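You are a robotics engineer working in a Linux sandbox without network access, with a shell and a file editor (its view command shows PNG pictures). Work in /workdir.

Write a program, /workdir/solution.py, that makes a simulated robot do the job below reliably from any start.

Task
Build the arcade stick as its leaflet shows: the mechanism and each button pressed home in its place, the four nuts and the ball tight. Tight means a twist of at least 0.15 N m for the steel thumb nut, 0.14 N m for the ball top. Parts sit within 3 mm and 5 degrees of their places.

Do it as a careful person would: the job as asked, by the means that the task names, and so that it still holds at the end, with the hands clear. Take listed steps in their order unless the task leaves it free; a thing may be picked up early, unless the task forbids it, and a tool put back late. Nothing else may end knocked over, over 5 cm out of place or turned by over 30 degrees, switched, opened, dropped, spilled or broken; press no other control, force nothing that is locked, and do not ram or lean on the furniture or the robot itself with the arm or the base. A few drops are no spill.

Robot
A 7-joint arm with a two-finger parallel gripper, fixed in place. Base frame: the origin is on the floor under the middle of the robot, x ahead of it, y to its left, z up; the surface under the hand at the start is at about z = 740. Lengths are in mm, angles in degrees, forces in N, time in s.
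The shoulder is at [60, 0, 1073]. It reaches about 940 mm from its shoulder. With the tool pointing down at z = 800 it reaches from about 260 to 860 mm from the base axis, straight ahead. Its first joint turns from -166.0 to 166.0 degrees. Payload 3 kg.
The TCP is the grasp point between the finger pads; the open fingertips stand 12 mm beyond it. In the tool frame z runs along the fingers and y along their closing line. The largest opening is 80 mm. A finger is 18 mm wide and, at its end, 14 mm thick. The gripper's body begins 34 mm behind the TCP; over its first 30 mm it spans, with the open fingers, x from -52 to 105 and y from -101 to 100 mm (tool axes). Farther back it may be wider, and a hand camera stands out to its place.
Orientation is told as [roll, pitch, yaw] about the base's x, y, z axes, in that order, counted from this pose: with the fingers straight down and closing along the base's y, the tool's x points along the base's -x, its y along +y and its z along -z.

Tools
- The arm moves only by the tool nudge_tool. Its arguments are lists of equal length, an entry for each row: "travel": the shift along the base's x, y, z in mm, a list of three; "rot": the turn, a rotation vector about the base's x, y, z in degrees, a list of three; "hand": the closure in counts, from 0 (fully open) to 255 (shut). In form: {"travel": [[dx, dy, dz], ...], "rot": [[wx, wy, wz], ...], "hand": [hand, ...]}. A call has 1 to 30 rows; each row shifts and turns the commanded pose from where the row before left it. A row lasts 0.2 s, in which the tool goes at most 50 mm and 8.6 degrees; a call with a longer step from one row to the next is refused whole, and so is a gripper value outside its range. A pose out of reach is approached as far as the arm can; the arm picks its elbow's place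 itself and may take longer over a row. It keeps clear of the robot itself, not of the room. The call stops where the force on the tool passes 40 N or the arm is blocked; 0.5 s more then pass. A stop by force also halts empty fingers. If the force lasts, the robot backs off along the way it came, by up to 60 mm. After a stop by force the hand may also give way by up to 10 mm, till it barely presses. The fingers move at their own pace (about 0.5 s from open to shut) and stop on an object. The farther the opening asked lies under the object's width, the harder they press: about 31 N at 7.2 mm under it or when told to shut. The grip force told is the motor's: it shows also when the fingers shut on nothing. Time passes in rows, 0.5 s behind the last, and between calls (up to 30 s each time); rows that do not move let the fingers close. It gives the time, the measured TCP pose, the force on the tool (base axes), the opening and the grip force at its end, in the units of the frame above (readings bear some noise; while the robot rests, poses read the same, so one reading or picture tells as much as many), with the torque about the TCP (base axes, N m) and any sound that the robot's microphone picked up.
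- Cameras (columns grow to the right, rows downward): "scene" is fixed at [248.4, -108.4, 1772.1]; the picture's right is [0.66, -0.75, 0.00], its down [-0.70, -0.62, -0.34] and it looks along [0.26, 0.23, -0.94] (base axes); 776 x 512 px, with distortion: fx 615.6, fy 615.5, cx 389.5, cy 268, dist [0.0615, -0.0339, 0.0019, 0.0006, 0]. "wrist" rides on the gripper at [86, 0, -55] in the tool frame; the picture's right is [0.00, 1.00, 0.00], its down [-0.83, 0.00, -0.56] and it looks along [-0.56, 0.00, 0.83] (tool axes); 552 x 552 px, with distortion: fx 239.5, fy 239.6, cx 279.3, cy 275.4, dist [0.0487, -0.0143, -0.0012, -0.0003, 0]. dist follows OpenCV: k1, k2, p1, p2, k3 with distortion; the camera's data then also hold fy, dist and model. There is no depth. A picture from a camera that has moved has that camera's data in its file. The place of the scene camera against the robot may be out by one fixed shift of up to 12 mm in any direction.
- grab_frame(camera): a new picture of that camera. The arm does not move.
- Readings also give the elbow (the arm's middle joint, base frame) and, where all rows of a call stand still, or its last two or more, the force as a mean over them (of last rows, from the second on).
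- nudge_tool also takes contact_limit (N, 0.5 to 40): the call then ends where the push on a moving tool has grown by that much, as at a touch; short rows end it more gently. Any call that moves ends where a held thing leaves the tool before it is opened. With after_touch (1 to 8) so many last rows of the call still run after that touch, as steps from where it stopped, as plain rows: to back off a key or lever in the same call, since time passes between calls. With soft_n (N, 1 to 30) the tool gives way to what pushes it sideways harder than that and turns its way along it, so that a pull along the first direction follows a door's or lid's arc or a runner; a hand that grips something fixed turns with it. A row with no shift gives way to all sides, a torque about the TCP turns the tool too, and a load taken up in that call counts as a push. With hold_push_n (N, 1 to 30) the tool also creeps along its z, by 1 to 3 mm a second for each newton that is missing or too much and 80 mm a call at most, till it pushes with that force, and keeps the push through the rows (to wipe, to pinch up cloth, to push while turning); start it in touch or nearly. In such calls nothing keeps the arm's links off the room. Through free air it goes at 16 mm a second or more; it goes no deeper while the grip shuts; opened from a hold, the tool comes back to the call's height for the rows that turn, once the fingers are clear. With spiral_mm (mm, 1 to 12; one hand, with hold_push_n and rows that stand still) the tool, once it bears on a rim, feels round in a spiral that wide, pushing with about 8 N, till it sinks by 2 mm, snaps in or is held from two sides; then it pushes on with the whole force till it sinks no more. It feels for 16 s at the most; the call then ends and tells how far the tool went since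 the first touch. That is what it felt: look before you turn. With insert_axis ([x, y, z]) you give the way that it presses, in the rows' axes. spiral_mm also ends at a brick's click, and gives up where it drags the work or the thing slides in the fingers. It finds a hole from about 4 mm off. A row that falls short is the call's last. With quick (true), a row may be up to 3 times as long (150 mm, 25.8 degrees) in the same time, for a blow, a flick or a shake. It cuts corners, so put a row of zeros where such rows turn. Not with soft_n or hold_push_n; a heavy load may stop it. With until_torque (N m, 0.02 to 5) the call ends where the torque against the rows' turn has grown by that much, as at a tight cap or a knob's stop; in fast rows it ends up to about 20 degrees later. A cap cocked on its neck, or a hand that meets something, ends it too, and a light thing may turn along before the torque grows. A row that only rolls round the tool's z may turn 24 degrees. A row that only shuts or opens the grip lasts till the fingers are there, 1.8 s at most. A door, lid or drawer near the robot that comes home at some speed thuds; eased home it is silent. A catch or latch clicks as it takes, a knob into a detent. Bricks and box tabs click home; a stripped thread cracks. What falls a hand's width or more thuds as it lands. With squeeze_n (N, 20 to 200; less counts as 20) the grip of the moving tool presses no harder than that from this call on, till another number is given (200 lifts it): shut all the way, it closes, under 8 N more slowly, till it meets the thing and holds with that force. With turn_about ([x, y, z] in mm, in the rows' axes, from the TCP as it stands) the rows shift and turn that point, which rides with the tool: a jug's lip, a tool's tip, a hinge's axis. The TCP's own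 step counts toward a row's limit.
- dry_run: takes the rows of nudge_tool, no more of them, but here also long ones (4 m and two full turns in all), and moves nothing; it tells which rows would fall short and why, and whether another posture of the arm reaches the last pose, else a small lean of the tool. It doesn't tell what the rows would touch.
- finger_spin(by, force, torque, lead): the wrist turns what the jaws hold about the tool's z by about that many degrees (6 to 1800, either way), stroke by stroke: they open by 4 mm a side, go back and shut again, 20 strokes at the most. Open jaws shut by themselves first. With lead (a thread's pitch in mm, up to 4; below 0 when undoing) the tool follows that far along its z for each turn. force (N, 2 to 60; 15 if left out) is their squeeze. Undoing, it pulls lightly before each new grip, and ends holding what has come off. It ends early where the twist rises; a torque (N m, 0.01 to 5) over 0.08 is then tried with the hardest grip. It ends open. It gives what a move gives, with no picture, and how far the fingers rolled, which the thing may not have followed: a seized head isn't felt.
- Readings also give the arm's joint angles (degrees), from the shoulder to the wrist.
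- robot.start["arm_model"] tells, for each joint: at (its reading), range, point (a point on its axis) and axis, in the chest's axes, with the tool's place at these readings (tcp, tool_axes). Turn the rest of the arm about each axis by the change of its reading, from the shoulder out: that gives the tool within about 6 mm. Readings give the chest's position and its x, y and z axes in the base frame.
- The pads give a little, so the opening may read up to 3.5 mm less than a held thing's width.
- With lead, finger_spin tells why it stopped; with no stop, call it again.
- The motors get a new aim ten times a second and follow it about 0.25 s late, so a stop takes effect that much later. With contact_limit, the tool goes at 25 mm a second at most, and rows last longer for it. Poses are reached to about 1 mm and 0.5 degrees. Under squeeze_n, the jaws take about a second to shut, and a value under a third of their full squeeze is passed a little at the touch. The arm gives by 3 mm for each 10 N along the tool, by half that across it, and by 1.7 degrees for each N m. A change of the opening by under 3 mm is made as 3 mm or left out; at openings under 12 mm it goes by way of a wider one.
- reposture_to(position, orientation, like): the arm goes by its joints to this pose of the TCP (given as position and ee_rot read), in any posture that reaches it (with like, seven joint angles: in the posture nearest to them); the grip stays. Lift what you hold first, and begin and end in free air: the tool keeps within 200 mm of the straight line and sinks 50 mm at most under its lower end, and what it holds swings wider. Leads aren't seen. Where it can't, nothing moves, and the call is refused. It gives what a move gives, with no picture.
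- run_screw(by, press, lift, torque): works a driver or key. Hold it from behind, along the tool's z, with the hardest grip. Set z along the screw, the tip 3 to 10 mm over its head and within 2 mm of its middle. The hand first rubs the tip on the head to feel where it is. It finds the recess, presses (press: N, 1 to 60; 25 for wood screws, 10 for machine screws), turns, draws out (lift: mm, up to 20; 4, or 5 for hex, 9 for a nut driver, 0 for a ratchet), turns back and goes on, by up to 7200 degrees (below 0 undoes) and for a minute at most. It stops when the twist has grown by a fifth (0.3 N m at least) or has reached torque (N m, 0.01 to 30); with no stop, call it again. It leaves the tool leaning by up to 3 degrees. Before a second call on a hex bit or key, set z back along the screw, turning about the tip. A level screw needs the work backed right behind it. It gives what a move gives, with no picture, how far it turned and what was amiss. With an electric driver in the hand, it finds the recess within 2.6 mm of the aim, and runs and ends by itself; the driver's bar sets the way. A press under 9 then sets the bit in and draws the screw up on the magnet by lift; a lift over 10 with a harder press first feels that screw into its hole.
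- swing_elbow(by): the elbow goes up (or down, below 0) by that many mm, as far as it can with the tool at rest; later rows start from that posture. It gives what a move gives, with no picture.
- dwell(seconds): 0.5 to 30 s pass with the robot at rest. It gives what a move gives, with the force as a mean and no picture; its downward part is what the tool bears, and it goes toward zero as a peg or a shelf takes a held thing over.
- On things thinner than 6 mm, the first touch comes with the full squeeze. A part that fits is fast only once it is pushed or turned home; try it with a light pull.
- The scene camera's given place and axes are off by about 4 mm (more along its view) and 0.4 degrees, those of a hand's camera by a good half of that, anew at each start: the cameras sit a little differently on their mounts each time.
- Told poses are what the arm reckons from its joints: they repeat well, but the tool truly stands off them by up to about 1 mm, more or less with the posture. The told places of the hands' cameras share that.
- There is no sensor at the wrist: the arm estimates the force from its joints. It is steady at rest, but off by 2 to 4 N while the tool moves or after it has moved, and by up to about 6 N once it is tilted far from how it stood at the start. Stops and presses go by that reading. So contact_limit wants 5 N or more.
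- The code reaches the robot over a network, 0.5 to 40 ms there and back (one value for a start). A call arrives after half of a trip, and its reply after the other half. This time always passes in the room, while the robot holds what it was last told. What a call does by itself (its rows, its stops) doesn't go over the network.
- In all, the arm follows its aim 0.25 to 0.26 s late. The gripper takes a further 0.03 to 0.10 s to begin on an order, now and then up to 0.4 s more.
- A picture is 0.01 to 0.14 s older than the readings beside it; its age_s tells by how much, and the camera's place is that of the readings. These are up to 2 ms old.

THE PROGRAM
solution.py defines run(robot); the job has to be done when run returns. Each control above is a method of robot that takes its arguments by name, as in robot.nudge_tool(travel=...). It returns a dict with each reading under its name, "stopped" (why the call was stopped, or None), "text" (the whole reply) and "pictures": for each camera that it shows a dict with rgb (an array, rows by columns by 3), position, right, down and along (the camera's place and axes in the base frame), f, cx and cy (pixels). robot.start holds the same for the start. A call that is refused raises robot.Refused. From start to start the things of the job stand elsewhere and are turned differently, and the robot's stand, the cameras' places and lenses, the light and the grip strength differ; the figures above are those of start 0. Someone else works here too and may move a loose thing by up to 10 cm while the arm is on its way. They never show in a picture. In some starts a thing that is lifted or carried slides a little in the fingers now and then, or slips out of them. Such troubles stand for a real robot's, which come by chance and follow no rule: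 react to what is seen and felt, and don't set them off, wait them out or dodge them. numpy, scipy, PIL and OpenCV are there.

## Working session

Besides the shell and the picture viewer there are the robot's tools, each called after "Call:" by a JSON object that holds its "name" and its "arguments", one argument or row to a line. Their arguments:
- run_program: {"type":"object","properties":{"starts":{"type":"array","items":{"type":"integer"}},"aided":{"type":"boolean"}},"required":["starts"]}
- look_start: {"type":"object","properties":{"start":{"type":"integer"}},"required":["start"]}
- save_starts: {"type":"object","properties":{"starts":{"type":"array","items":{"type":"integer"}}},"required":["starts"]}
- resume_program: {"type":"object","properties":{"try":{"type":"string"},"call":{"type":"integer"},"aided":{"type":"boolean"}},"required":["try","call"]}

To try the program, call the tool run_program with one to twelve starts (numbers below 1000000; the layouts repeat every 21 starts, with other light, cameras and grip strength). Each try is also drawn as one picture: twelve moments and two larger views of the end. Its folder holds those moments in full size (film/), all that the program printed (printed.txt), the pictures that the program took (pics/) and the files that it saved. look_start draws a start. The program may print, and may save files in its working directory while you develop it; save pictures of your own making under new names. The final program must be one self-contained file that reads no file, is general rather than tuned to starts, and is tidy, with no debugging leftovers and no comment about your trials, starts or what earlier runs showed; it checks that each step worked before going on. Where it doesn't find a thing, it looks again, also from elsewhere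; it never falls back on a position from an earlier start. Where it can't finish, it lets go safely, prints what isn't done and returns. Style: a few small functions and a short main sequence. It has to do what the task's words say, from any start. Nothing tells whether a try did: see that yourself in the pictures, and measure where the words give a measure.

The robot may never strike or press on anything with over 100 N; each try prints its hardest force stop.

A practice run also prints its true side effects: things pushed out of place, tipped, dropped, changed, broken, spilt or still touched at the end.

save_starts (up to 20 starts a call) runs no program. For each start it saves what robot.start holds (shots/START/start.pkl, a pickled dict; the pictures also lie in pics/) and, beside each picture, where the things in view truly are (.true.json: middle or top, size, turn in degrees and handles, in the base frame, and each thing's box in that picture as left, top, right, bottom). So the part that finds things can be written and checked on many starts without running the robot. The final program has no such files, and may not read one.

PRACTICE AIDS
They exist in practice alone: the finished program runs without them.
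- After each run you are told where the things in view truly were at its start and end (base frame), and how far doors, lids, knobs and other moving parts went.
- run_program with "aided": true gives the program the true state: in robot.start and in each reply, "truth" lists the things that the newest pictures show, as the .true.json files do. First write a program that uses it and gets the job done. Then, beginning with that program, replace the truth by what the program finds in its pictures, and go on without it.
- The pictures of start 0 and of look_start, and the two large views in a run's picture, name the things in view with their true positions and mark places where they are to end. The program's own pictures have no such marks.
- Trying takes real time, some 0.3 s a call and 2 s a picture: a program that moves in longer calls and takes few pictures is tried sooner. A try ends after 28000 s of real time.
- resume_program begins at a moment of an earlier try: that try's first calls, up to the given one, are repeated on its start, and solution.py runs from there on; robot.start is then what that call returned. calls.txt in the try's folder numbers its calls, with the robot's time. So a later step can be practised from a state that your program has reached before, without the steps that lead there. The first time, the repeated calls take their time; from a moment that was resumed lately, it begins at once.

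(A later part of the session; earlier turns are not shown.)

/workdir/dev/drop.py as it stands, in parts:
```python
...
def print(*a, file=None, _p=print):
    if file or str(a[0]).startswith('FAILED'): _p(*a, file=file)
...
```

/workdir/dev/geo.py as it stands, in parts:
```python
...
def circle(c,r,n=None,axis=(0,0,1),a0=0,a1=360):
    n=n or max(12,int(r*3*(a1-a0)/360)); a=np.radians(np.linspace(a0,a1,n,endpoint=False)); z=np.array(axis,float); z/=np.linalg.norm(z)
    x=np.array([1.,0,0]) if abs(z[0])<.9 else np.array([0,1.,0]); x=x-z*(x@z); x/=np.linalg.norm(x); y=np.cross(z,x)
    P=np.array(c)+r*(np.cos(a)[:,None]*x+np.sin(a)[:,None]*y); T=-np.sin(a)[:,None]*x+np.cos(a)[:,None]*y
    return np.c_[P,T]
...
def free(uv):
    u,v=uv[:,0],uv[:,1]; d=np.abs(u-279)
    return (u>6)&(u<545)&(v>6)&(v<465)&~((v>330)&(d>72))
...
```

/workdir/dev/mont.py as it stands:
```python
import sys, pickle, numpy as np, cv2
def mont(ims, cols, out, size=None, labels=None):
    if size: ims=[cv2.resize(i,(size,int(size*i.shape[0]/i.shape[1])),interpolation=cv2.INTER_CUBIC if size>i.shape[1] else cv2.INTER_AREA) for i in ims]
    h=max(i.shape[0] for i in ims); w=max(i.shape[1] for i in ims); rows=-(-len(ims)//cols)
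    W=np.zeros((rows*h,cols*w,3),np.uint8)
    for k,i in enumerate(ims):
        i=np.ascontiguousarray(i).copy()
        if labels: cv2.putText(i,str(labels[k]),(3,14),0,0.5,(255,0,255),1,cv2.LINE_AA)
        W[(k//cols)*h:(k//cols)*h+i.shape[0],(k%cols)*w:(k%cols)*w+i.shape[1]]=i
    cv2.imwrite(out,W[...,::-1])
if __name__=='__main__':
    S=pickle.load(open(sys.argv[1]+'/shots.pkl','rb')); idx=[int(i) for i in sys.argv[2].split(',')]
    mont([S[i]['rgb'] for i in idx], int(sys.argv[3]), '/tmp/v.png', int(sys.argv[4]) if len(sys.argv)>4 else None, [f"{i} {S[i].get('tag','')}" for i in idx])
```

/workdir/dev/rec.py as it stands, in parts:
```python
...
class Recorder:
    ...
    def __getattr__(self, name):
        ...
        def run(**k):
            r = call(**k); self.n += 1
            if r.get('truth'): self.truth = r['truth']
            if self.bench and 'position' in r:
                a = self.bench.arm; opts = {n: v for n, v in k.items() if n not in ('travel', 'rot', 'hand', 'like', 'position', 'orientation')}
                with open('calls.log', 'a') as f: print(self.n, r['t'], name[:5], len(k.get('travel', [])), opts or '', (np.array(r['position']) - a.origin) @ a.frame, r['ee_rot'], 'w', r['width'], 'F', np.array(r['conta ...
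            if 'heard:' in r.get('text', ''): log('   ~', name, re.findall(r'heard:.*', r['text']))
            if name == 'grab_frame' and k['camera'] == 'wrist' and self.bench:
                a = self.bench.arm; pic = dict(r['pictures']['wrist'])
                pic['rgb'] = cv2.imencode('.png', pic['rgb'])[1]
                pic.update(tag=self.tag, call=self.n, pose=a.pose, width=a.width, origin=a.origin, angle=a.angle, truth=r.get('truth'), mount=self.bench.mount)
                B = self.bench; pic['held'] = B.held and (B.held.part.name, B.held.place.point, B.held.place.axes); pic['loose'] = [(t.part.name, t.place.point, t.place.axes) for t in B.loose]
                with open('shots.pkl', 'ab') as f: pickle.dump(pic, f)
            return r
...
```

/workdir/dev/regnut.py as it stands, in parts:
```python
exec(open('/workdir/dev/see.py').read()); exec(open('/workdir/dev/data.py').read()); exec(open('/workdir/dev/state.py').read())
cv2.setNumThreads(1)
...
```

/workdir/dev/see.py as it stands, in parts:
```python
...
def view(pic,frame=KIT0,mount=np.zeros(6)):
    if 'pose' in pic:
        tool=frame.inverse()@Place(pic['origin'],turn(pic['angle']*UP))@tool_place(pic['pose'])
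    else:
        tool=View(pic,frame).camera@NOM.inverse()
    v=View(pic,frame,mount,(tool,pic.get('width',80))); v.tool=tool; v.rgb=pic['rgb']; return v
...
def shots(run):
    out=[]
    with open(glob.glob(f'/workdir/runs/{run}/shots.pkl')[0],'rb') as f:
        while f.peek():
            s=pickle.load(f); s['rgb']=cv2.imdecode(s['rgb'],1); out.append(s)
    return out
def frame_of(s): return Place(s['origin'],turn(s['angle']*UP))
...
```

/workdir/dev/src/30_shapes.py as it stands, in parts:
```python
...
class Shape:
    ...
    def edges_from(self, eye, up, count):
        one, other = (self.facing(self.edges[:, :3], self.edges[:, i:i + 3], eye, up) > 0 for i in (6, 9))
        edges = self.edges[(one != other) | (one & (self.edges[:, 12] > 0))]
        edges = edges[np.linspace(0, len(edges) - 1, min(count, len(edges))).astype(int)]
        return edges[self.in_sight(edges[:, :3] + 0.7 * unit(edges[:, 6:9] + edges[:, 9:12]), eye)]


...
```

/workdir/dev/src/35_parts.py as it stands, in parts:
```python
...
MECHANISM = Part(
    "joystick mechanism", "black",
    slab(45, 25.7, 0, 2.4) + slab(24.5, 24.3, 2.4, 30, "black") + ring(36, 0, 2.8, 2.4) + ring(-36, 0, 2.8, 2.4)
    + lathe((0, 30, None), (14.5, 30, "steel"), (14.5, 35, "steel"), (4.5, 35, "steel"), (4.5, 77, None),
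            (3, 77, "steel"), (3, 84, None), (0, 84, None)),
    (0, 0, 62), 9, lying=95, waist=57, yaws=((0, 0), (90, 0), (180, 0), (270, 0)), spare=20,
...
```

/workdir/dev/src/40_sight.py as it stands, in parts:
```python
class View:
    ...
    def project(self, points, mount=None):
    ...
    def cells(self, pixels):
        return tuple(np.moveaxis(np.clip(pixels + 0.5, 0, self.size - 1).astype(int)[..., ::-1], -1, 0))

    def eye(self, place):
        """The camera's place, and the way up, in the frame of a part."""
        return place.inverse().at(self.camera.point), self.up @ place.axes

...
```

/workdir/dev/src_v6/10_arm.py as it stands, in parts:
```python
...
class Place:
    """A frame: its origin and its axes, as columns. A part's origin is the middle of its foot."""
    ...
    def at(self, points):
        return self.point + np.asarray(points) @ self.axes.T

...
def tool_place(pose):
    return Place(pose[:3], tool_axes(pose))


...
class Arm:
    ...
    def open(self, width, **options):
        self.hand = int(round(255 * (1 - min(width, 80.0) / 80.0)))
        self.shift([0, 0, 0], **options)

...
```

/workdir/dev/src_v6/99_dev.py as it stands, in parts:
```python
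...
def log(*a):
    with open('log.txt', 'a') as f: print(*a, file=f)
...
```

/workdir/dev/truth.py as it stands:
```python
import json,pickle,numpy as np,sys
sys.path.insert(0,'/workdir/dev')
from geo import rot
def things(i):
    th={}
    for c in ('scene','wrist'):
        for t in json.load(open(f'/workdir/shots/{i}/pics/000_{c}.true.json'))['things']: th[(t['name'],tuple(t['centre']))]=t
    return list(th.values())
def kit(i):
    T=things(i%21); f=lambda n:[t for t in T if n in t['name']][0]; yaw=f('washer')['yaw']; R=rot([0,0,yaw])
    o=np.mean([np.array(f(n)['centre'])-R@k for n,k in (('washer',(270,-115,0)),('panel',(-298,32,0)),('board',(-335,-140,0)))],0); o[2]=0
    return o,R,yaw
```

```bash
cd /workdir
sed -i "s/(r\['stopped'\] or '')\[:90\], file=f)/(r['stopped'] or '')[:90], *re.findall(r'heard:.*', r['text']), file=f)/" dev/rec.py
ls runs/046_start12; grep -n "squeeze_n': 20}" runs/046_start12/calls.log | sed -n 1,3p; head -3 runs/046_start12/calls.txt; awk '$1>=163 && $1<=215' runs/046_start12/calls.log | cut -c1-170
```

```text
calls.log
calls.txt
film
film.png
log.txt
pics
printed.txt
shots.pkl
solution.py
100:132 238.7 nudge 1 {'squeeze_n': 20} [ 376.2 -193.2   29.3] [0.0, -0.1, 59.9] w 33.0 F [-0.8  0.3 -0.8] M [-0.26, 0.03, -0.1] 
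124:157 269.5 nudge 1 {'squeeze_n': 20} [-69.5  -3.7 119.3] [0.2, 0.2, -137.4] w 33.0 F [ 0.1 -0.5 -0.1] M [-0.13, 0.05, -0.11] 
131:164 280.4 nudge 1 {'squeeze_n': 20} [-69.4  -4.2 119. ] [-0.3, -0.2, -137.4] w 33.0 F [ 1.1 -1.1  0.3] M [-0.02, 0.0, -0.17] 
1 0.8 s nudge_tool
2 0.8 s grab_frame
3 0.9 s grab_frame
163 279.3 nudge 1  [-69.8  -4.1 119. ] [-0.3, -0.2, -137.3] w 47.0 F [ 0.5 -1.1  0.5] M [-0.04, -0.01, -0.13] 
164 280.4 nudge 1 {'squeeze_n': 20} [-69.4  -4.2 119. ] [-0.3, -0.2, -137.4] w 33.0 F [ 1.1 -1.1  0.3] M [-0.02, 0.0, -0.17] 
165 281.1 nudge 1  [-69.5  -4.1 118.9] [-0.3, -0.2, -137.4] w 33.0 F [ 1.8 -3.5  6.4] M [-0.07, 0.03, -0.18] 
166 283.3 nudge 8  [-69.9  -3.5 118.5] [-0.3, -0.4, 102.5] w 33.0 F [-1.2 -2.2  5.6] M [-0.27, -0.14, -0.17] 
167 284.6 nudge 1 {'squeeze_n': 200} [-69.8  -3.6 118.5] [-0.2, -0.4, 102.5] w 47.0 F [-0.9 -0.4 -0.3] M [-0.26, -0.13, -0.14] 
168 288.8 nudge 18  [-70.   -4.  116.4] [0.0, 0.1, -137.5] w 47.0 F [ 0.1 -0.7  0.9] M [-0.06, 0.07, -0.07] 
169 289.5 nudge 1  [-70.2  -3.9 117.7] [0.0, 0.2, -137.5] w 47.0 F [-0.1 -0.8  0.2] M [-0.11, -0.06, -0.1] 
170 290.2 nudge 1  [-70.1  -3.9 117.7] [0.0, 0.2, -137.6] w 47.0 F [-0.1 -0.8  0.1] M [-0.12, -0.05, -0.11] 
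171 291.0 nudge 1  [-70.2  -3.8 119.1] [0.0, 0.2, -137.0] w 47.0 F [-0.1 -1.4  0.6] M [-0.04, -0.09, -0.2] 
172 292.1 nudge 1 {'squeeze_n': 20} [-69.6  -3.7 119.2] [0.2, -0.2, -137.1] w 33.0 F [ 1.5 -0.4 -0.5] M [-0.06, 0.09, -0.2] 
173 292.9 nudge 1  [-69.6  -3.7 119.1] [0.2, -0.1, -137.1] w 33.0 F [ 1.9 -2.8  5.6] M [-0.07, 0.13, -0.21] 
174 295.0 nudge 8  [-69.7  -3.6 118.7] [0.1, -0.3, 103.0] w 33.0 F [ 0.8 -2.7  6.3] M [-0.03, 0.0, -0.03] 
175 296.4 nudge 1 {'squeeze_n': 200} [-69.7  -3.7 118.6] [0.1, -0.3, 103.0] w 47.0 F [ 0.2 -0.9 -0.1] M [0.03, -0.03, -0.04] 
176 300.3 nudge 17  [-69.3  -4.  116.1] [-0.1, 0.1, -137.3] w 47.0 F [-0.8 -0.7  1.4] M [-0.26, -0.08, -0.12] 
177 301.0 nudge 1  [-70.5  -4.2 117.6] [-0.1, 0.1, -137.4] w 47.0 F [ 0.   0.  -0.3] M [-0.15, -0.03, -0.15] 
178 301.8 nudge 1  [-70.5  -4.2 117.4] [-0.1, 0.0, -137.4] w 47.0 F [-0.1  0.1 -0.4] M [-0.16, -0.02, -0.15] 
179 302.5 nudge 1  [-69.8  -3.2 118.5] [-0.1, 0.0, -137.4] w 47.0 F [0.3 0.1 0.3] M [-0.12, 0.0, -0.16] 
180 304.3 nudge 1 {'squeeze_n': 20} [-69.3  -3.2 118.5] [0.2, -0.3, -137.4] w 33.0 F [ 0.9 -0.1  1.4] M [-0.05, 0.03, -0.19] 
181 305.1 nudge 1  [-69.3  -3.2 118.5] [0.2, -0.2, -137.4] w 33.0 F [ 1.7 -2.5  7.7] M [-0.11, 0.07, -0.19] 
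182 307.2 nudge 8  [-69.4  -3.4 118. ] [0.1, 0.0, 102.7] w 33.0 F [ 1.6 -2.5  5.5] M [0.0, -0.03, -0.1] 
183 308.6 nudge 1 {'squeeze_n': 200} [-69.6  -3.9 118.2] [0.1, 0.0, 102.8] w 47.0 F [ 0.4 -0.4 -0.8] M [-0.05, -0.02, -0.09] 
184 312.5 nudge 17  [-69.6  -4.  115.1] [0.1, 0.1, -137.5] w 47.0 F [-1.1 -0.4  1.1] M [-0.19, 0.0, 0.02] 
185 313.2 nudge 1  [-70.1  -3.6 118.5] [0.1, 0.1, -137.7] w 47.0 F [-0.2  0.2  1. ] M [-0.05, 0.06, -0.1] 
186 314.0 nudge 1  [-70.   -3.9 117.5] [-0.2, -0.3, -137.2] w 47.0 F [ 0.1 -0.  -0.3] M [-0.09, 0.07, 0.01] 
187 315.3 nudge 1 {'squeeze_n': 20} [-69.6  -4.  117.4] [-0.2, -0.2, -137.2] w 33.0 F [ 1.3  2.  -0.8] M [-0.16, 0.02, 0.01] 
188 316.1 nudge 1  [-69.6  -4.  117.4] [-0.2, -0.2, -137.2] w 33.0 F [ 2.1 -0.3  5.2] M [-0.19, 0.04, 0.0] 
189 318.2 nudge 8  [-69.8  -3.8 117. ] [-0.3, -0.3, 102.9] w 33.0 F [1.8 0.8 5.9] M [-0.18, 0.12, -0.08] 
190 319.5 nudge 1 {'squeeze_n': 200} [-69.9  -3.7 116.7] [-0.3, -0.3, 102.9] w 47.0 F [ 0.   0.1 -0.1] M [-0.12, 0.08, -0.06] 
191 323.5 nudge 17  [-69.8  -4.5 113.8] [0.2, 0.4, -137.6] w 47.0 F [-0.4 -0.8  0.6] M [-0.05, 0.11, -0.12] 
192 324.2 nudge 1  [-70.1  -3.7 117.9] [-0.1, -0.4, -137.1] w 47.0 F [-0.1  0.1  0.5] M [-0.09, -0.06, -0.1] 
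193 324.9 nudge 1  [-70.3  -3.7 117.6] [0.3, 0.0, -137.7] w 47.0 F [-0.  -0.6 -0.2] M [-0.07, -0.1, -0.07] 
194 325.7 nudge 1  [-70.3  -3.9 117.8] [-0.1, 0.4, -137.2] w 47.0 F [-0.4 -1.4 -0.8] M [0.03, -0.08, -0.09] 
195 327.0 nudge 1 {'squeeze_n': 20} [-69.5  -3.7 116.7] [-0.3, 0.3, -137.2] w 33.0 F [ 0.6 -0.3  0.2] M [0.0, 0.17, -0.09] 
196 327.8 nudge 1  [-69.5  -3.7 116.7] [-0.3, 0.3, -137.2] w 33.0 F [ 2.  -0.   4.1] M [-0.02, 0.18, -0.07] 
197 329.9 nudge 8  [-69.7  -3.6 116.3] [-0.4, 0.0, 102.9] w 33.0 F [ 0.8 -0.4  3.5] M [-0.13, 0.09, -0.15] 
198 331.3 nudge 1 {'squeeze_n': 200} [-69.8  -3.7 116.1] [-0.4, 0.0, 102.8] w 47.0 F [-0.4  0.1 -0.9] M [-0.11, 0.03, -0.17] 
199 335.2 nudge 17  [-70.1  -4.6 115.7] [0.2, 0.2, -137.5] w 47.0 F [ 0.1 -0.5  0.4] M [-0.05, 0.02, -0.07] 
200 335.9 nudge 1  [-69.9  -4.1 116.5] [-0.1, -0.1, -137.6] w 47.0 F [ 0.1 -0.9 -0.2] M [0.01, 0.08, -0.07] 
201 337.6 nudge 1 {'squeeze_n': 20} [-69.7  -3.6 116.2] [-0.1, -0.2, -137.2] w 33.0 F [-0.5 -0.8  0.2] M [-0.09, -0.04, -0.05] 
202 338.3 nudge 1  [-69.7  -3.6 116.2] [-0.1, -0.1, -137.2] w 33.0 F [ 0.3 -3.3  6.6] M [-0.14, -0.01, -0.07] 
203 340.4 nudge 8  [-69.9  -3.4 115.8] [-0.2, -0.1, 102.7] w 33.0 F [-0.7 -3.   4.5] M [0.02, -0.19, -0.16] 
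204 341.8 nudge 1 {'squeeze_n': 200} [-69.8  -3.7 115.8] [-0.2, -0.2, 102.7] w 47.0 F [-1.4 -1.3  0.7] M [-0.06, -0.13, -0.12] 
205 345.7 nudge 17  [-69.8  -3.8 114.5] [0.3, 0.3, -137.5] w 47.0 F [-0.  -1.6  0.8] M [0.09, -0.07, -0.15] 
206 346.5 nudge 1  [-69.8  -3.8 117. ] [0.0, -0.1, -137.4] w 47.0 F [ 0.6 -0.1 -0.2] M [-0.1, 0.11, -0.2] 
207 347.2 nudge 1  [-70.   -3.7 117. ] [0.0, -0.1, -137.3] w 47.0 F [ 0.5 -0.1 -0.3] M [-0.11, 0.09, -0.21] 
208 348.4 nudge 1 {'squeeze_n': 20} [-69.6  -3.8 117. ] [0.0, 0.0, -137.4] w 32.6 F [2.  1.7 0. ] M [-0.07, 0.06, -0.17] 
209 349.1 nudge 1  [-69.7  -3.7 117. ] [0.0, 0.0, -137.4] w 32.6 F [ 2.9 -0.5  6.2] M [-0.11, 0.09, -0.16] 
210 351.2 nudge 8  [-70.   -3.4 116.6] [-0.2, -0.2, 102.5] w 32.6 F [ 2.2 -0.4  6.4] M [-0.08, 0.04, -0.14] 
211 352.6 nudge 1 {'squeeze_n': 200} [-69.9  -3.5 116.5] [-0.2, -0.1, 102.6] w 46.7 F [-1.1 -0.9  0.4] M [-0.05, 0.01, -0.16] 
212 356.7 nudge 18  [-70.   -3.9 113.8] [0.3, 0.1, -137.1] w 46.7 F [-0.7 -1.4 -0.4] M [-0.05, -0.1, -0.11] 
213 357.4 nudge 1  [-70.1  -4.  116.3] [-0.1, -0.3, -137.2] w 46.7 F [-0.2 -1.5 -0.4] M [-0.01, -0.07, -0.07] 
214 359.1 nudge 1 {'squeeze_n': 20} [-70.   -4.2 116.5] [0.0, -0.3, -137.2] w 32.6 F [ 0.3 -0.6  0. ] M [-0.12, -0.08, -0.03] 
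215 359.9 nudge 1  [-69.8  -4.2 116.4] [-0.1, -0.2, -137.2] w 32.6 F [ 1.2 -3.   6.5] M [-0.13, -0.02, -0.02] 
```

```bash
cd /workdir; cat > /tmp/n.py <<'EOF'
import re,glob,collections
T=collections.defaultdict(list)
for f in glob.glob('runs/045_start*/log.txt'):
    for l in open(f):
        m=re.match(r'X nudge (\S+) (\d+) (\S+) (\d) \[(.*?)\] \[(\w*)\] (\w+)',l)
        if m:
            e,d,pre,back,F,s,c=m.groups(); F=[float(x) for x in F.split()]
            T[(float(pre),'X' if int(d)%180==0 else 'Y'+d,float(e))].append((s,c,F))
for k in sorted(T):
    L=T[k]; print(k,len(L),'pops',sum('P' in s for s,c,F in L),'perm',sum(c=='pop' for s,c,F in L),' '.join(f"{s if 'P' in s else '-'}:{max(F[:2],key=abs):.0f}" for s,c,F in L))
EOF
python3 /tmp/n.py; grep -h 'nudge' runs/045_start0/log.txt | grep '^X' | head -3
```

```text
(-1.5, 'X', 0.8) 12 pops 0 perm 0 -:3 -:2 -:-2 -:-4 -:3 -:-0 -:2 -:0 -:-3 -:-0 -:-0 -:-1
(-1.5, 'X', 1.5) 11 pops 3 perm 2 -:-2 -:1 -:3 -:-3 gdPsb:2 PgdsS:-1 -:3 -:2 gdPsb:-2 -:4 -:-2
(-1.5, 'X', 2.5) 6 pops 2 perm 2 gdPsb:-2 -:5 -:-4 -:5 gdPs:-1 -:5
(-1.5, 'Y270', 0.8) 6 pops 0 perm 0 -:-1 -:2 -:-0 -:5 -:2 -:2
(-1.5, 'Y270', 1.5) 5 pops 0 perm 0 -:4 -:4 -:4 -:4 -:5
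(-1.5, 'Y270', 2.5) 6 pops 1 perm 1 -:4 -:4 -:5 gdPsb:-2 -:7 -:6
(-1.5, 'Y90', 0.8) 3 pops 0 perm 0 -:-5 -:-4 -:-3
(-1.5, 'Y90', 1.5) 10 pops 1 perm 1 -:-5 -:-5 -:-5 -:-5 -:-3 -:-5 -:-3 gdPs:-2 -:-4 -:-7
(-1.5, 'Y90', 2.5) 6 pops 0 perm 0 -:-10 -:-4 -:-7 -:-9 -:-7 -:-10
(0.0, 'X', 0.8) 6 pops 0 perm 0 -:2 -:-0 -:-0 -:-3 -:2 -:3
(0.0, 'X', 1.5) 7 pops 1 perm 1 -:-3 -:3 -:-4 -:-3 -:3 Pgds:1 -:2
(0.0, 'X', 2.5) 6 pops 1 perm 0 -:5 -:-6 gdPsS:-3 -:4 -:5 -:-4
(0.0, 'Y270', 0.8) 3 pops 0 perm 0 -:-0 -:0 -:0
(0.0, 'Y270', 1.5) 7 pops 0 perm 0 -:5 -:4 -:4 -:4 -:5 -:4 -:4
(0.0, 'Y270', 2.5) 4 pops 2 perm 1 gdPsbS:5 -:7 gdPsb:1 -:6
(0.0, 'Y90', 0.8) 1 pops 0 perm 0 -:-4
(0.0, 'Y90', 1.5) 4 pops 0 perm 0 -:-2 -:-5 -:-4 -:-4
(0.0, 'Y90', 2.5) 6 pops 0 perm 0 -:-9 -:-7 -:-7 -:-6 -:-4 -:-10
(3.0, 'X', 0.8) 9 pops 0 perm 0 -:2 -:-3 -:2 -:-3 -:3 -:2 -:3 -:-2 -:-0
(3.0, 'X', 1.5) 7 pops 0 perm 0 -:-2 -:-2 -:-1 -:3 -:2 -:-3 -:3
(3.0, 'X', 2.5) 9 pops 0 perm 0 -:4 -:3 -:4 -:4 -:-6 -:6 -:-6 -:-4 -:-5
(3.0, 'Y270', 0.8) 6 pops 0 perm 0 -:0 -:-0 -:0 -:2 -:2 -:2
(3.0, 'Y270', 1.5) 6 pops 0 perm 0 -:4 -:3 -:3 -:4 -:3 -:4
(3.0, 'Y270', 2.5) 7 pops 1 perm 0 -:10 -:6 gdPsbS:7 -:6 -:8 -:9 -:6
(3.0, 'Y90', 0.8) 5 pops 1 perm 0 -:-4 gdPsS:-3 -:-5 -:-3 -:-1
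(3.0, 'Y90', 1.5) 6 pops 0 perm 0 -:-3 -:-4 -:-4 -:-4 -:-4 -:-4
(3.0, 'Y90', 2.5) 2 pops 0 perm 0 -:-7 -:-7
(6.0, 'X', 0.8) 11 pops 0 perm 0 -:-3 -:1 -:1 -:-0 -:-3 -:3 -:3 -:3 -:-2 -:2 -:-0
(6.0, 'X', 1.5) 7 pops 0 perm 0 -:3 -:-4 -:-1 -:3 -:-3 -:-3 -:3
(6.0, 'X', 2.5) 7 pops 1 perm 1 -:4 gdPs:4 -:-5 -:6 -:-4 -:-4 -:-6
(6.0, 'Y270', 0.8) 1 pops 0 perm 0 -:3
(6.0, 'Y270', 1.5) 6 pops 0 perm 0 -:4 -:4 -:3 -:3 -:4 -:1
(6.0, 'Y270', 2.5) 5 pops 1 perm 1 gdsPb:8 -:6 -:4 -:7 -:7
(6.0, 'Y90', 0.8) 3 pops 1 perm 0 -:-2 -:-0 PgdsbS:-1
(6.0, 'Y90', 1.5) 7 pops 1 perm 0 -:-5 -:-4 -:-4 -:-4 gdPsbS:-4 -:-4 -:-4
(6.0, 'Y90', 2.5) 4 pops 1 perm 0 -:-7 gdPsbS:-5 -:-4 -:-6
X nudge 0.8 90 0.0 0 [ 0.5 -3.8  1.1] [gds] snap 346
X nudge 2.5 0 6.0 1 [-4.2 -0.7 -0.4] [gdsb] snap 354
X nudge 2.5 90 6.0 1 [-0.7 -5.4  1.7] [gdPsbS] snap 360
```

```bash
cd /workdir; sed -n '/came out/,/FAILED/p' runs/046_start1/log.txt | cut -c1-170; echo; grep -v '^ *File' runs/046_start17/log.txt | grep -v 'stroke' | cut -c1-190 | head -42; grep -c 'came out of its clips' runs/04[234]_*/printed.txt | grep -v ':0'; grep -l 'step 17' runs/04[234]_*/log.txt | wc -l
```

```text
  TROUBLE the mechanism came out of its clips [-70.3  -3.7 138.6  -0.2  -0.1 289.9]  32.5
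   set down 0 [-140.  -140.    29.2    0.     0.    60. ]
   stray 21
   held 0.96  0.95 [-1.6 -0.5  1.7] [-0.   0.8 -0. ] w 32.5 true [0.1 0.3 2.3] T1/0
   touch 3.0
   ~ nudge_tool ['heard: snap']
   push [-69.8  -3.4 115.1] [-1.5, -1.7, 22.5] heard: snap
  follow 0.79 [-0.1  0.4  0.7] 0.0
  examine ball top 0.54 0.54 2 [-138.8 -139.    10.9] T0.3 az-2 yaw59.8 [ 0.9  1.1 -2.8]
  examine ball top 0.09 0.09 2 [-143.3 -134.7   10.6] T0.0 az147 yaw0.0 [-3.7  5.4 -3.1]
  examine ball top 0.09 0.09 2 [-149.3 -134.5   10.7] T0.0 az53 yaw0.0 [-9.7  5.6 -3. ]
  TROUBLE no ball top [-139.5 -140.4   96.1    0.1   -0.1  242.2]  0.0
FAILED Traceback (most recent call last):

mount match 0.97
leaflet 0.73 [-16.1 175.9   0. ] -1.3
stock 18 missing []
  examine joystick mechanism 0.74 0.74 2 [-200.5 -150.8   36.9] T94.6 az-14 yaw75.8 [ 0.2 -0.  -0.9]
  take joystick mechanism [-200.5 -150.6   37.5] T95.0 az-14 yaw75.6 (array([-145.5, -164.7,   32.5,   -8. ,  -20. ,  164.9]), 29, -2)
   poised 0.81 1
   set down 0 [-199.7 -150.1   68.     0.    74.9  225. ]
   held 0.71  0.77 [-1.1  0.8  0.6] [-0.4 -0.3 -0.6] w 8.4 true [-1.5 -0.  -0.9] T1/0
   touch 1.1
  examine joystick mechanism 0.92 0.92 2 [-200.3 -151.5   11.2] T0.0 az-79 yaw126.7 [ 0.2 -0.6 -0.9]
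  take joystick mechanism [-200.3 -151.5   10.7] T0.0 az-79 yaw126.7 (array([-200.3, -151.5,   72.7,   -0. ,   -0. ,  126.7]), 29, -104)
   poised 0.86 1
   held 0.48  0.61 [-0.6  0.1 11.3] [0.3 2.1 1. ] w 8.4 true [-3.5  0.5 13.4] T1/0
   lowered 24.1 [-0.1  0.6] [-0.4, 0.9, 2.3] True
   push [-72.3  -4.4 104.2] [-1.0, -0.9, 6.8] the tool went since the first touch: [-2.3, 1.2, -0.6]
   lowered 23.3 [-1.9 -0.3] [-0.9, -0.8, 2.3] True
   push [-71.8  -3.  104. ] [-1.4, -1.1, 7.2] the tool went since the first touch: [1.1, 0.0, -0.4]
   lowered 23.1 [-1.6  1.2] [0.0, -2.0, 3.9] True
  TROUBLE the joystick mechanism did not go into its seat [-71.6  -2.8 104.    0.2   0.1  90. ] stopped in row 4: the force on the tool changed by as much as was aske 8.6
   set down 0 [-200.1 -149.9   73.     0.     0.    30. ]
   held 0.48  0.63 [-4.5  0.5 12.7] [0.  0.5 1.7] w 8.6 true [-3.7  0.3 12.3] T0/0
   touch 13.0
  TROUBLE something lies where the part was to be set down [-200.2 -150.1   86.     0.    -0.2   29.8] stopped in row 5: the force on the tool changed by as much as was aske 8.6
   set down 0 [-200.2 -150.    73.     0.     0.    60. ]
   held 0.48  0.65 [-3.8  0.1 12.2] [0.1 0.  2.6] w 8.6 true [-3.7  0.7 12.6] T0/0
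   touch 13.3
  TROUBLE something lies where the part was to be set down [-200.6 -150.9   86.3    0.    -0.1   59.9] stopped in row 5: the force on the tool changed by as much as was aske 8.6
   set down 0 [-200.2 -150.1   73.     0.     0.    90. ]
   held 0.50 SLID 0.67 [-4.7  0.5 13.3] [-0.8  2.1  3. ] w 8.6 true [-4.3  0.6 12.7] T0/0
   set down 1 [-199.7 -156.9   86.4    0.    -2.1   90. ]
   held 0.67  0.8 [ 0.4  0.  -0.3] [-0.1  0.9  6. ] w 8.6 true [ 1.6  0.3 -1.2] T2/1
   touch 0.0
  examine joystick mechanism 0.9 0.9 2 [-199.5 -151.5   11.4] T0.5 az164 yaw79.8 [ 0.6 -1.8  0.3]
  take joystick mechanism [-199.5 -151.5   10.7] T0.0 az164 yaw79.8 (array([-199.5, -151.5,   72.7,    0. ,    0. ,  169.8]), 29, -105)
   poised 0.89 1
   held 0.77  0.78 [-0.2  0.6 -0.8] [-0.  -0.5  0.2] w 8.6 true [-0.8 -0.4 -0.9] T0/0
   lowered 1.5 [-0.   0.1] [0.8, -0.1, -1.4] True
   ~ nudge_tool ['heard: snap']
   push [-70.3  -3.7 115.1] [-2.3, -0.8, 22.1] heard: snap
  at seat 0.88 [-0.1  0.3  0.5] 0.1 0.3
X ready 396
  follow 0.83 [-0.4  0.1  0. ] 0.0
26
```

```bash
cd /workdir; cat > /tmp/h.py <<'EOF'
exec(open('/workdir/dev/see.py').read()); exec(open('/workdir/dev/data.py').read())
ims=[]
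for run,n in (('046_start15',3),('046_start17',3)):
    S=[s for s in shots(run) if s['held'] and 'mech' in s['held'][0]]
    print(run,[(s['call'],s['pose'][4].round()) for s in S])
    for s in (S[:2]+S[3:4] if run.endswith('15') else S[1:4]):
        tool=tool_place(s['pose']); v=view(s,frame_of(s)@tool,s['mount']); im=s['rgb'].copy()
        p=Place(*s['held'][1:]); e=MECHANISM.shape.edges_from(*v.eye(p),300); uv=v.project(p.at(e[:,:3]))
        for q,o in zip(uv,v.free[v.cells(uv)]): cv2.circle(im,tuple(np.int32(q)),1,(255,0,255) if o else (0,255,255),-1)
        ims.append(cv2.resize(im,(460,460)))
cv2.imwrite('/tmp/v.png',np.vstack([np.hstack(ims[:3]),np.hstack(ims[3:6])])[...,::-1])
EOF
python3 /tmp/h.py
```

```text
046_start15 [(54, np.float64(79.0)), (58, np.float64(63.0)), (64, np.float64(63.0)), (69, np.float64(2.0)), (102, np.float64(79.0)), (125, np.float64(0.0))]
046_start17 [(52, np.float64(75.0)), (76, np.float64(0.0)), (90, np.float64(-0.0)), (95, np.float64(0.0)), (100, np.float64(-0.0)), (102, np.float64(-2.0)), (126, np.float64(0.0))]
```

View /tmp/v.png

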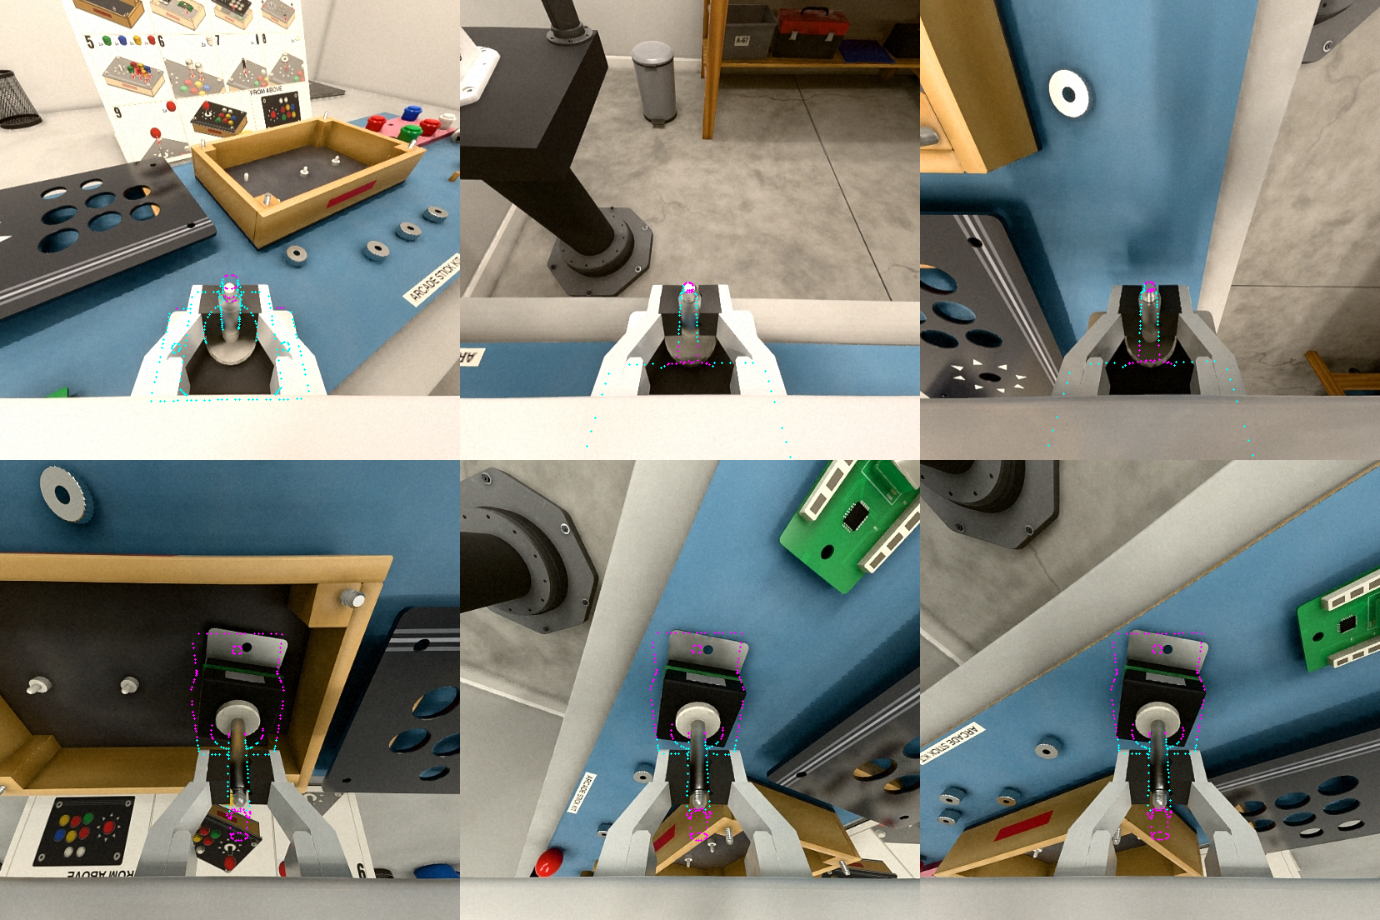

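```bash
cd /workdir; for f in $(grep -l 'step 17' runs/04[234]_*/log.txt); do echo -n "$(dirname $f | cut -c6-) "; sed -n '/step 17/,$p' $f | grep -o "heard: [a-z, ]*\|came out\|DONE\|lowered\|spin \[" | sed 's/heard: //; s/pop/P/g; s/snap/S/g; s/lowered/l/; s/spin \[/f/; s/came out/X/' | tr -d '\n ,' | cut -c1-80; echo; done; cat dev/slid.py | cut -c1-200
```

```text
042_start1 SSPlSffDONE

042_start11 PlSffDONE

042_start41 lffPfPSffDONE

042_start42 PlSffDONE

042_start44 lflffPSDONE

042_start45 PlSffDONE

042_start46 PlSffDONE

042_start49 lfPfPSfDONE

042_start57 lfPfPSffDONE

043_start1 SSPllXSSPlSffDONE

043_start13 lPPlSfPfPffXSSlfPfPSfPfPfXSSPlXSSPlXSSlfPfPffXSSlfPfPffXSSPlXDONE

043_start20 PlSffDONE

043_start5 PlSffPSDONE

043_start7 lPPlSffDONE

044_start12 thudPlllXSSPlSffDONE

044_start13 thudlPPlXSSPlSffDONE

044_start14 PlSffDONE

044_start15 thudPlSfPfPSfPSfDONE

044_start16 SSlfPfPSfPfPSfDONE

044_start2 SSthudlffDONE

044_start3 PlSffDONE

044_start4 lffDONE

044_start5 DONE

044_start6 DONE

044_start8 thudPlSffDONE

044_start9 thudPlSfPfPSfPfPSfPfPXSSPlXSSlfPfPffXSSPlXSSlPPlXXDONE

import glob,re,sys,numpy as np
n=0
for f in sorted(glob.glob(f'/workdir/runs/{sys.argv[1]}_*/log.txt')):
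    for l in open(f):
        m=re.match(r'step (\d+) (.*) call',l)
        if m: part=m.group(1)+' '+m.group(2)
        m=re.match(r'\s+(taken|held) .* true \[(.*)\] T(\d+)/(\d+)',l)
        if m:
            d=np.array(m.group(2).split(),float); T=np.array([m.group(3),m.group(4)],float)
            if m.group(1)=='taken': d0,T0=d,T[0]-T[1]
            else:
                n+=1
                if np.linalg.norm(d-d0)>1.9 or abs(T[0]-T[1])>2.5: print(f.split('/')[-2],part,'taken',d0,T0,l.strip()[:110])
print(n)
```

```bash
cd /workdir; cat runs/04*/log.txt runs/03*/log.txt 2>/dev/null | grep -o "\['heard.*" | sort | uniq -c | sort -rn | head; sed -n '/step 17/,$p' runs/044_start16/log.txt | cut -c1-200 | tail -22; grep -n "finge" runs/044_start16/calls.log | tail -7 | cut -c1-220
```

```text
    361 ['heard: snap']
    167 ['heard: pop']
     48 ['heard: thud']
      1 ['heard: thud, thud, thud, thud']
   FORCED DROP row 8 of 12
  TROUBLE a move was stopped: the held thing left the tool (forced) [-58.   -8.8 132.4  -0.1   0.  150.1]  0.0
stock 12 missing []
  follow 0.85 [-0.4  0.   0.5] 0.0
  examine ball top 0.92 0.92 4 [ 47.6 -49.4  68.2] T0.2 az176 yaw-0.0 [ 0.6 -0.6 -0.2]
   ball votes -0.5 1.2
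  take ball top [ 47.6 -49.4  67. ] T0.0 az0 yaw0.0 (array([ 47.6, -49.4,  85.5,   0. ,   0. , 135. ]), 47, -103)
   poised 0.83 1
   held 0.95  0.94 [-0.7  0.1 -1. ] [-0.   0.2 -0. ] w 32.5 true [-0.2  0.6 -0.3] T0/0
   lowered 4.6 [0.5 0.1] [-2.0, -2.8, 2.5] False
   ~ finger_spin ['heard: pop']
   spin [-69.   -4.1 117.2] heard: pop | fingers rolled: 540.0 | strokes: 4 | stopped: it has come off its thread and is still held 18.3
   ~ nudge_tool ['heard: snap']
   wring 0.12 0.1 = 0.02 [-70.1  -3.5 114.7]
   ~ finger_spin ['heard: pop']
   spin [-69.8  -4.  117.1] heard: pop | fingers rolled: 570.0 | strokes: 4 | stopped: it has come off its thread and is still held 18.3
   ~ nudge_tool ['heard: snap']
   wring 0.03 0.06 = -0.03 [-70.1  -4.1 115.4]
   spin [-69.3  -4.2 117.8] fingers rolled: 265.0 | strokes: 4 | stopped: the twist at the wrist rose to the torque asked for 0.1
   wring 0.27 0.05 = 0.22 [-70.9  -3.6 115.8]
  at seat 0.93 [0.9 0.  2.1] 0.1 -0.1
DONE 714 1650.0 snap
282:370 831.4 finge 0 {'by': 1800, 'force': 15, 'torque': 0.15, 'lead': 1.0} [117.2  70.7  82.7] [-0.3, 0.6, -90.6] w 31.4 F [-1.   1.   0.9] M [-0.13, -0.11, -0.08] 
285:373 906.9 finge 0 {'by': 1800, 'force': 15, 'torque': 0.15, 'lead': 1.0} [116.4  70.7  82.5] [-0.7, 0.3, 20.6] w 30.8 F [-0.8  0.7 -1.8] M [-0.25, -0.06, 0.17] the twist at the wrist rose to the torque asked for
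520:670 1521.8 finge 0 {'by': 1800, 'force': 15, 'torque': 0.15, 'lead': 1.0} [-69.   -4.1 117.2] [-0.5, 0.1, -75.7] w 32.8 F [-0.7  1.7 -0.9] M [-0.17, -0.21, 0.06] it has come off its thread and is still held
533:683 1575.4 finge 0 {'by': 1800, 'force': 15, 'torque': 0.15, 'lead': 1.0} [-69.8  -4.  117.1] [-0.6, -0.2, -70.6] w 32.8 F [0.1 0.4 0.6] M [0.0, -0.1, 0.08] it has come off its thread and is still held
548:698 1627.2 finge 0 {'by': 1800, 'force': 15, 'torque': 0.15, 'lead': 1.0} [-69.3  -4.2 117.8] [0.1, 0.4, 106.5] w 51.5 F [-1.8 -0.8 -3.2] M [-0.1, -0.5, 0.19] the twist at the wrist rose to the torque asked for
```

```bash
cd /workdir; cat > /tmp/n.py <<'EOF'
import re,glob,collections
T=collections.defaultdict(list)
for f in sorted(glob.glob('runs/045_start*/log.txt')):
    n=0
    for l in open(f):
        if not l.startswith('X'): continue
        s=re.findall(r'\[([A-Za-z]*)\] (?:snap|pop)',l)
        if not s: continue
        s=s[-1]; w=l.split()
        if w[1] in('spin','lower'): T[w[1],w[2]].append((n,'P' in s, w[-2]=='pop'))
        if w[1]=='undo': T['undo',''].append((n,'P' in s, w[-2]=='pop'))
        n+=s.count('P')
for k in sorted(T): print(k,' '.join(f"{n}{'!' if q and p else 'P' if p else '-'}" for n,p,q in sorted(T[k])))
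EOF
python3 /tmp/n.py
```

```text
('lower', 'cur') 0P 1- 2- 3- 3- 4- 4! 5- 5! 5! 6- 6! 7- 7- 8! 10-
('lower', 'deep') 0- 0- 0- 0P 0P 0P 0P 0P 1P 2- 2- 2- 2- 2- 3- 3- 3P 3P 3P 4P 4! 4! 5- 5- 6- 6! 7- 7! 7! 8- 9-
('lower', 'short') 0- 0- 1- 2- 2- 2- 2- 2- 2- 2P 3P 5- 5- 5- 6! 6! 7- 7- 9-
('lower', 'soft') 0- 0P 1- 2- 2- 4- 5! 6- 7- 8! 9!
('spin', 'fs15') 0P 1- 1- 2P 2P 4- 4! 6! 8!
('spin', 'fs4') 0- 0P 1- 2- 2- 2- 5- 5- 5! 5! 6! 9!
('spin', 'hold240') 1- 1- 2- 2- 2- 3- 3- 4! 6! 10!
('spin', 'own120') 0- 1- 1- 2- 2- 2-
('spin', 'own240') 1P 1P 3- 3- 3- 4- 4- 4P 5- 7- 7! 9!
('spin', 'own240flat') 0P 1- 2- 2! 5- 7- 7! 7!
('undo', '') 1- 1- 1- 1- 1P 1P 1! 1! 1! 2- 2- 2- 2- 2- 2- 2- 2- 2- 2- 2! 2! 3- 3- 3- 3- 3- 3- 3! 3! 3! 3! 4- 4- 4! 5- 5- 5- 5- 5- 5- 5- 5- 5- 5- 5- 5! 6- 6- 6- 6- 6- 6- 6- 7- 7- 7- 7- 7- 7- 7- 7- 8- 8- 8- 8- 8- 8- 8- 8- 9- 9- 9- 10- 10- 10- 11-
```

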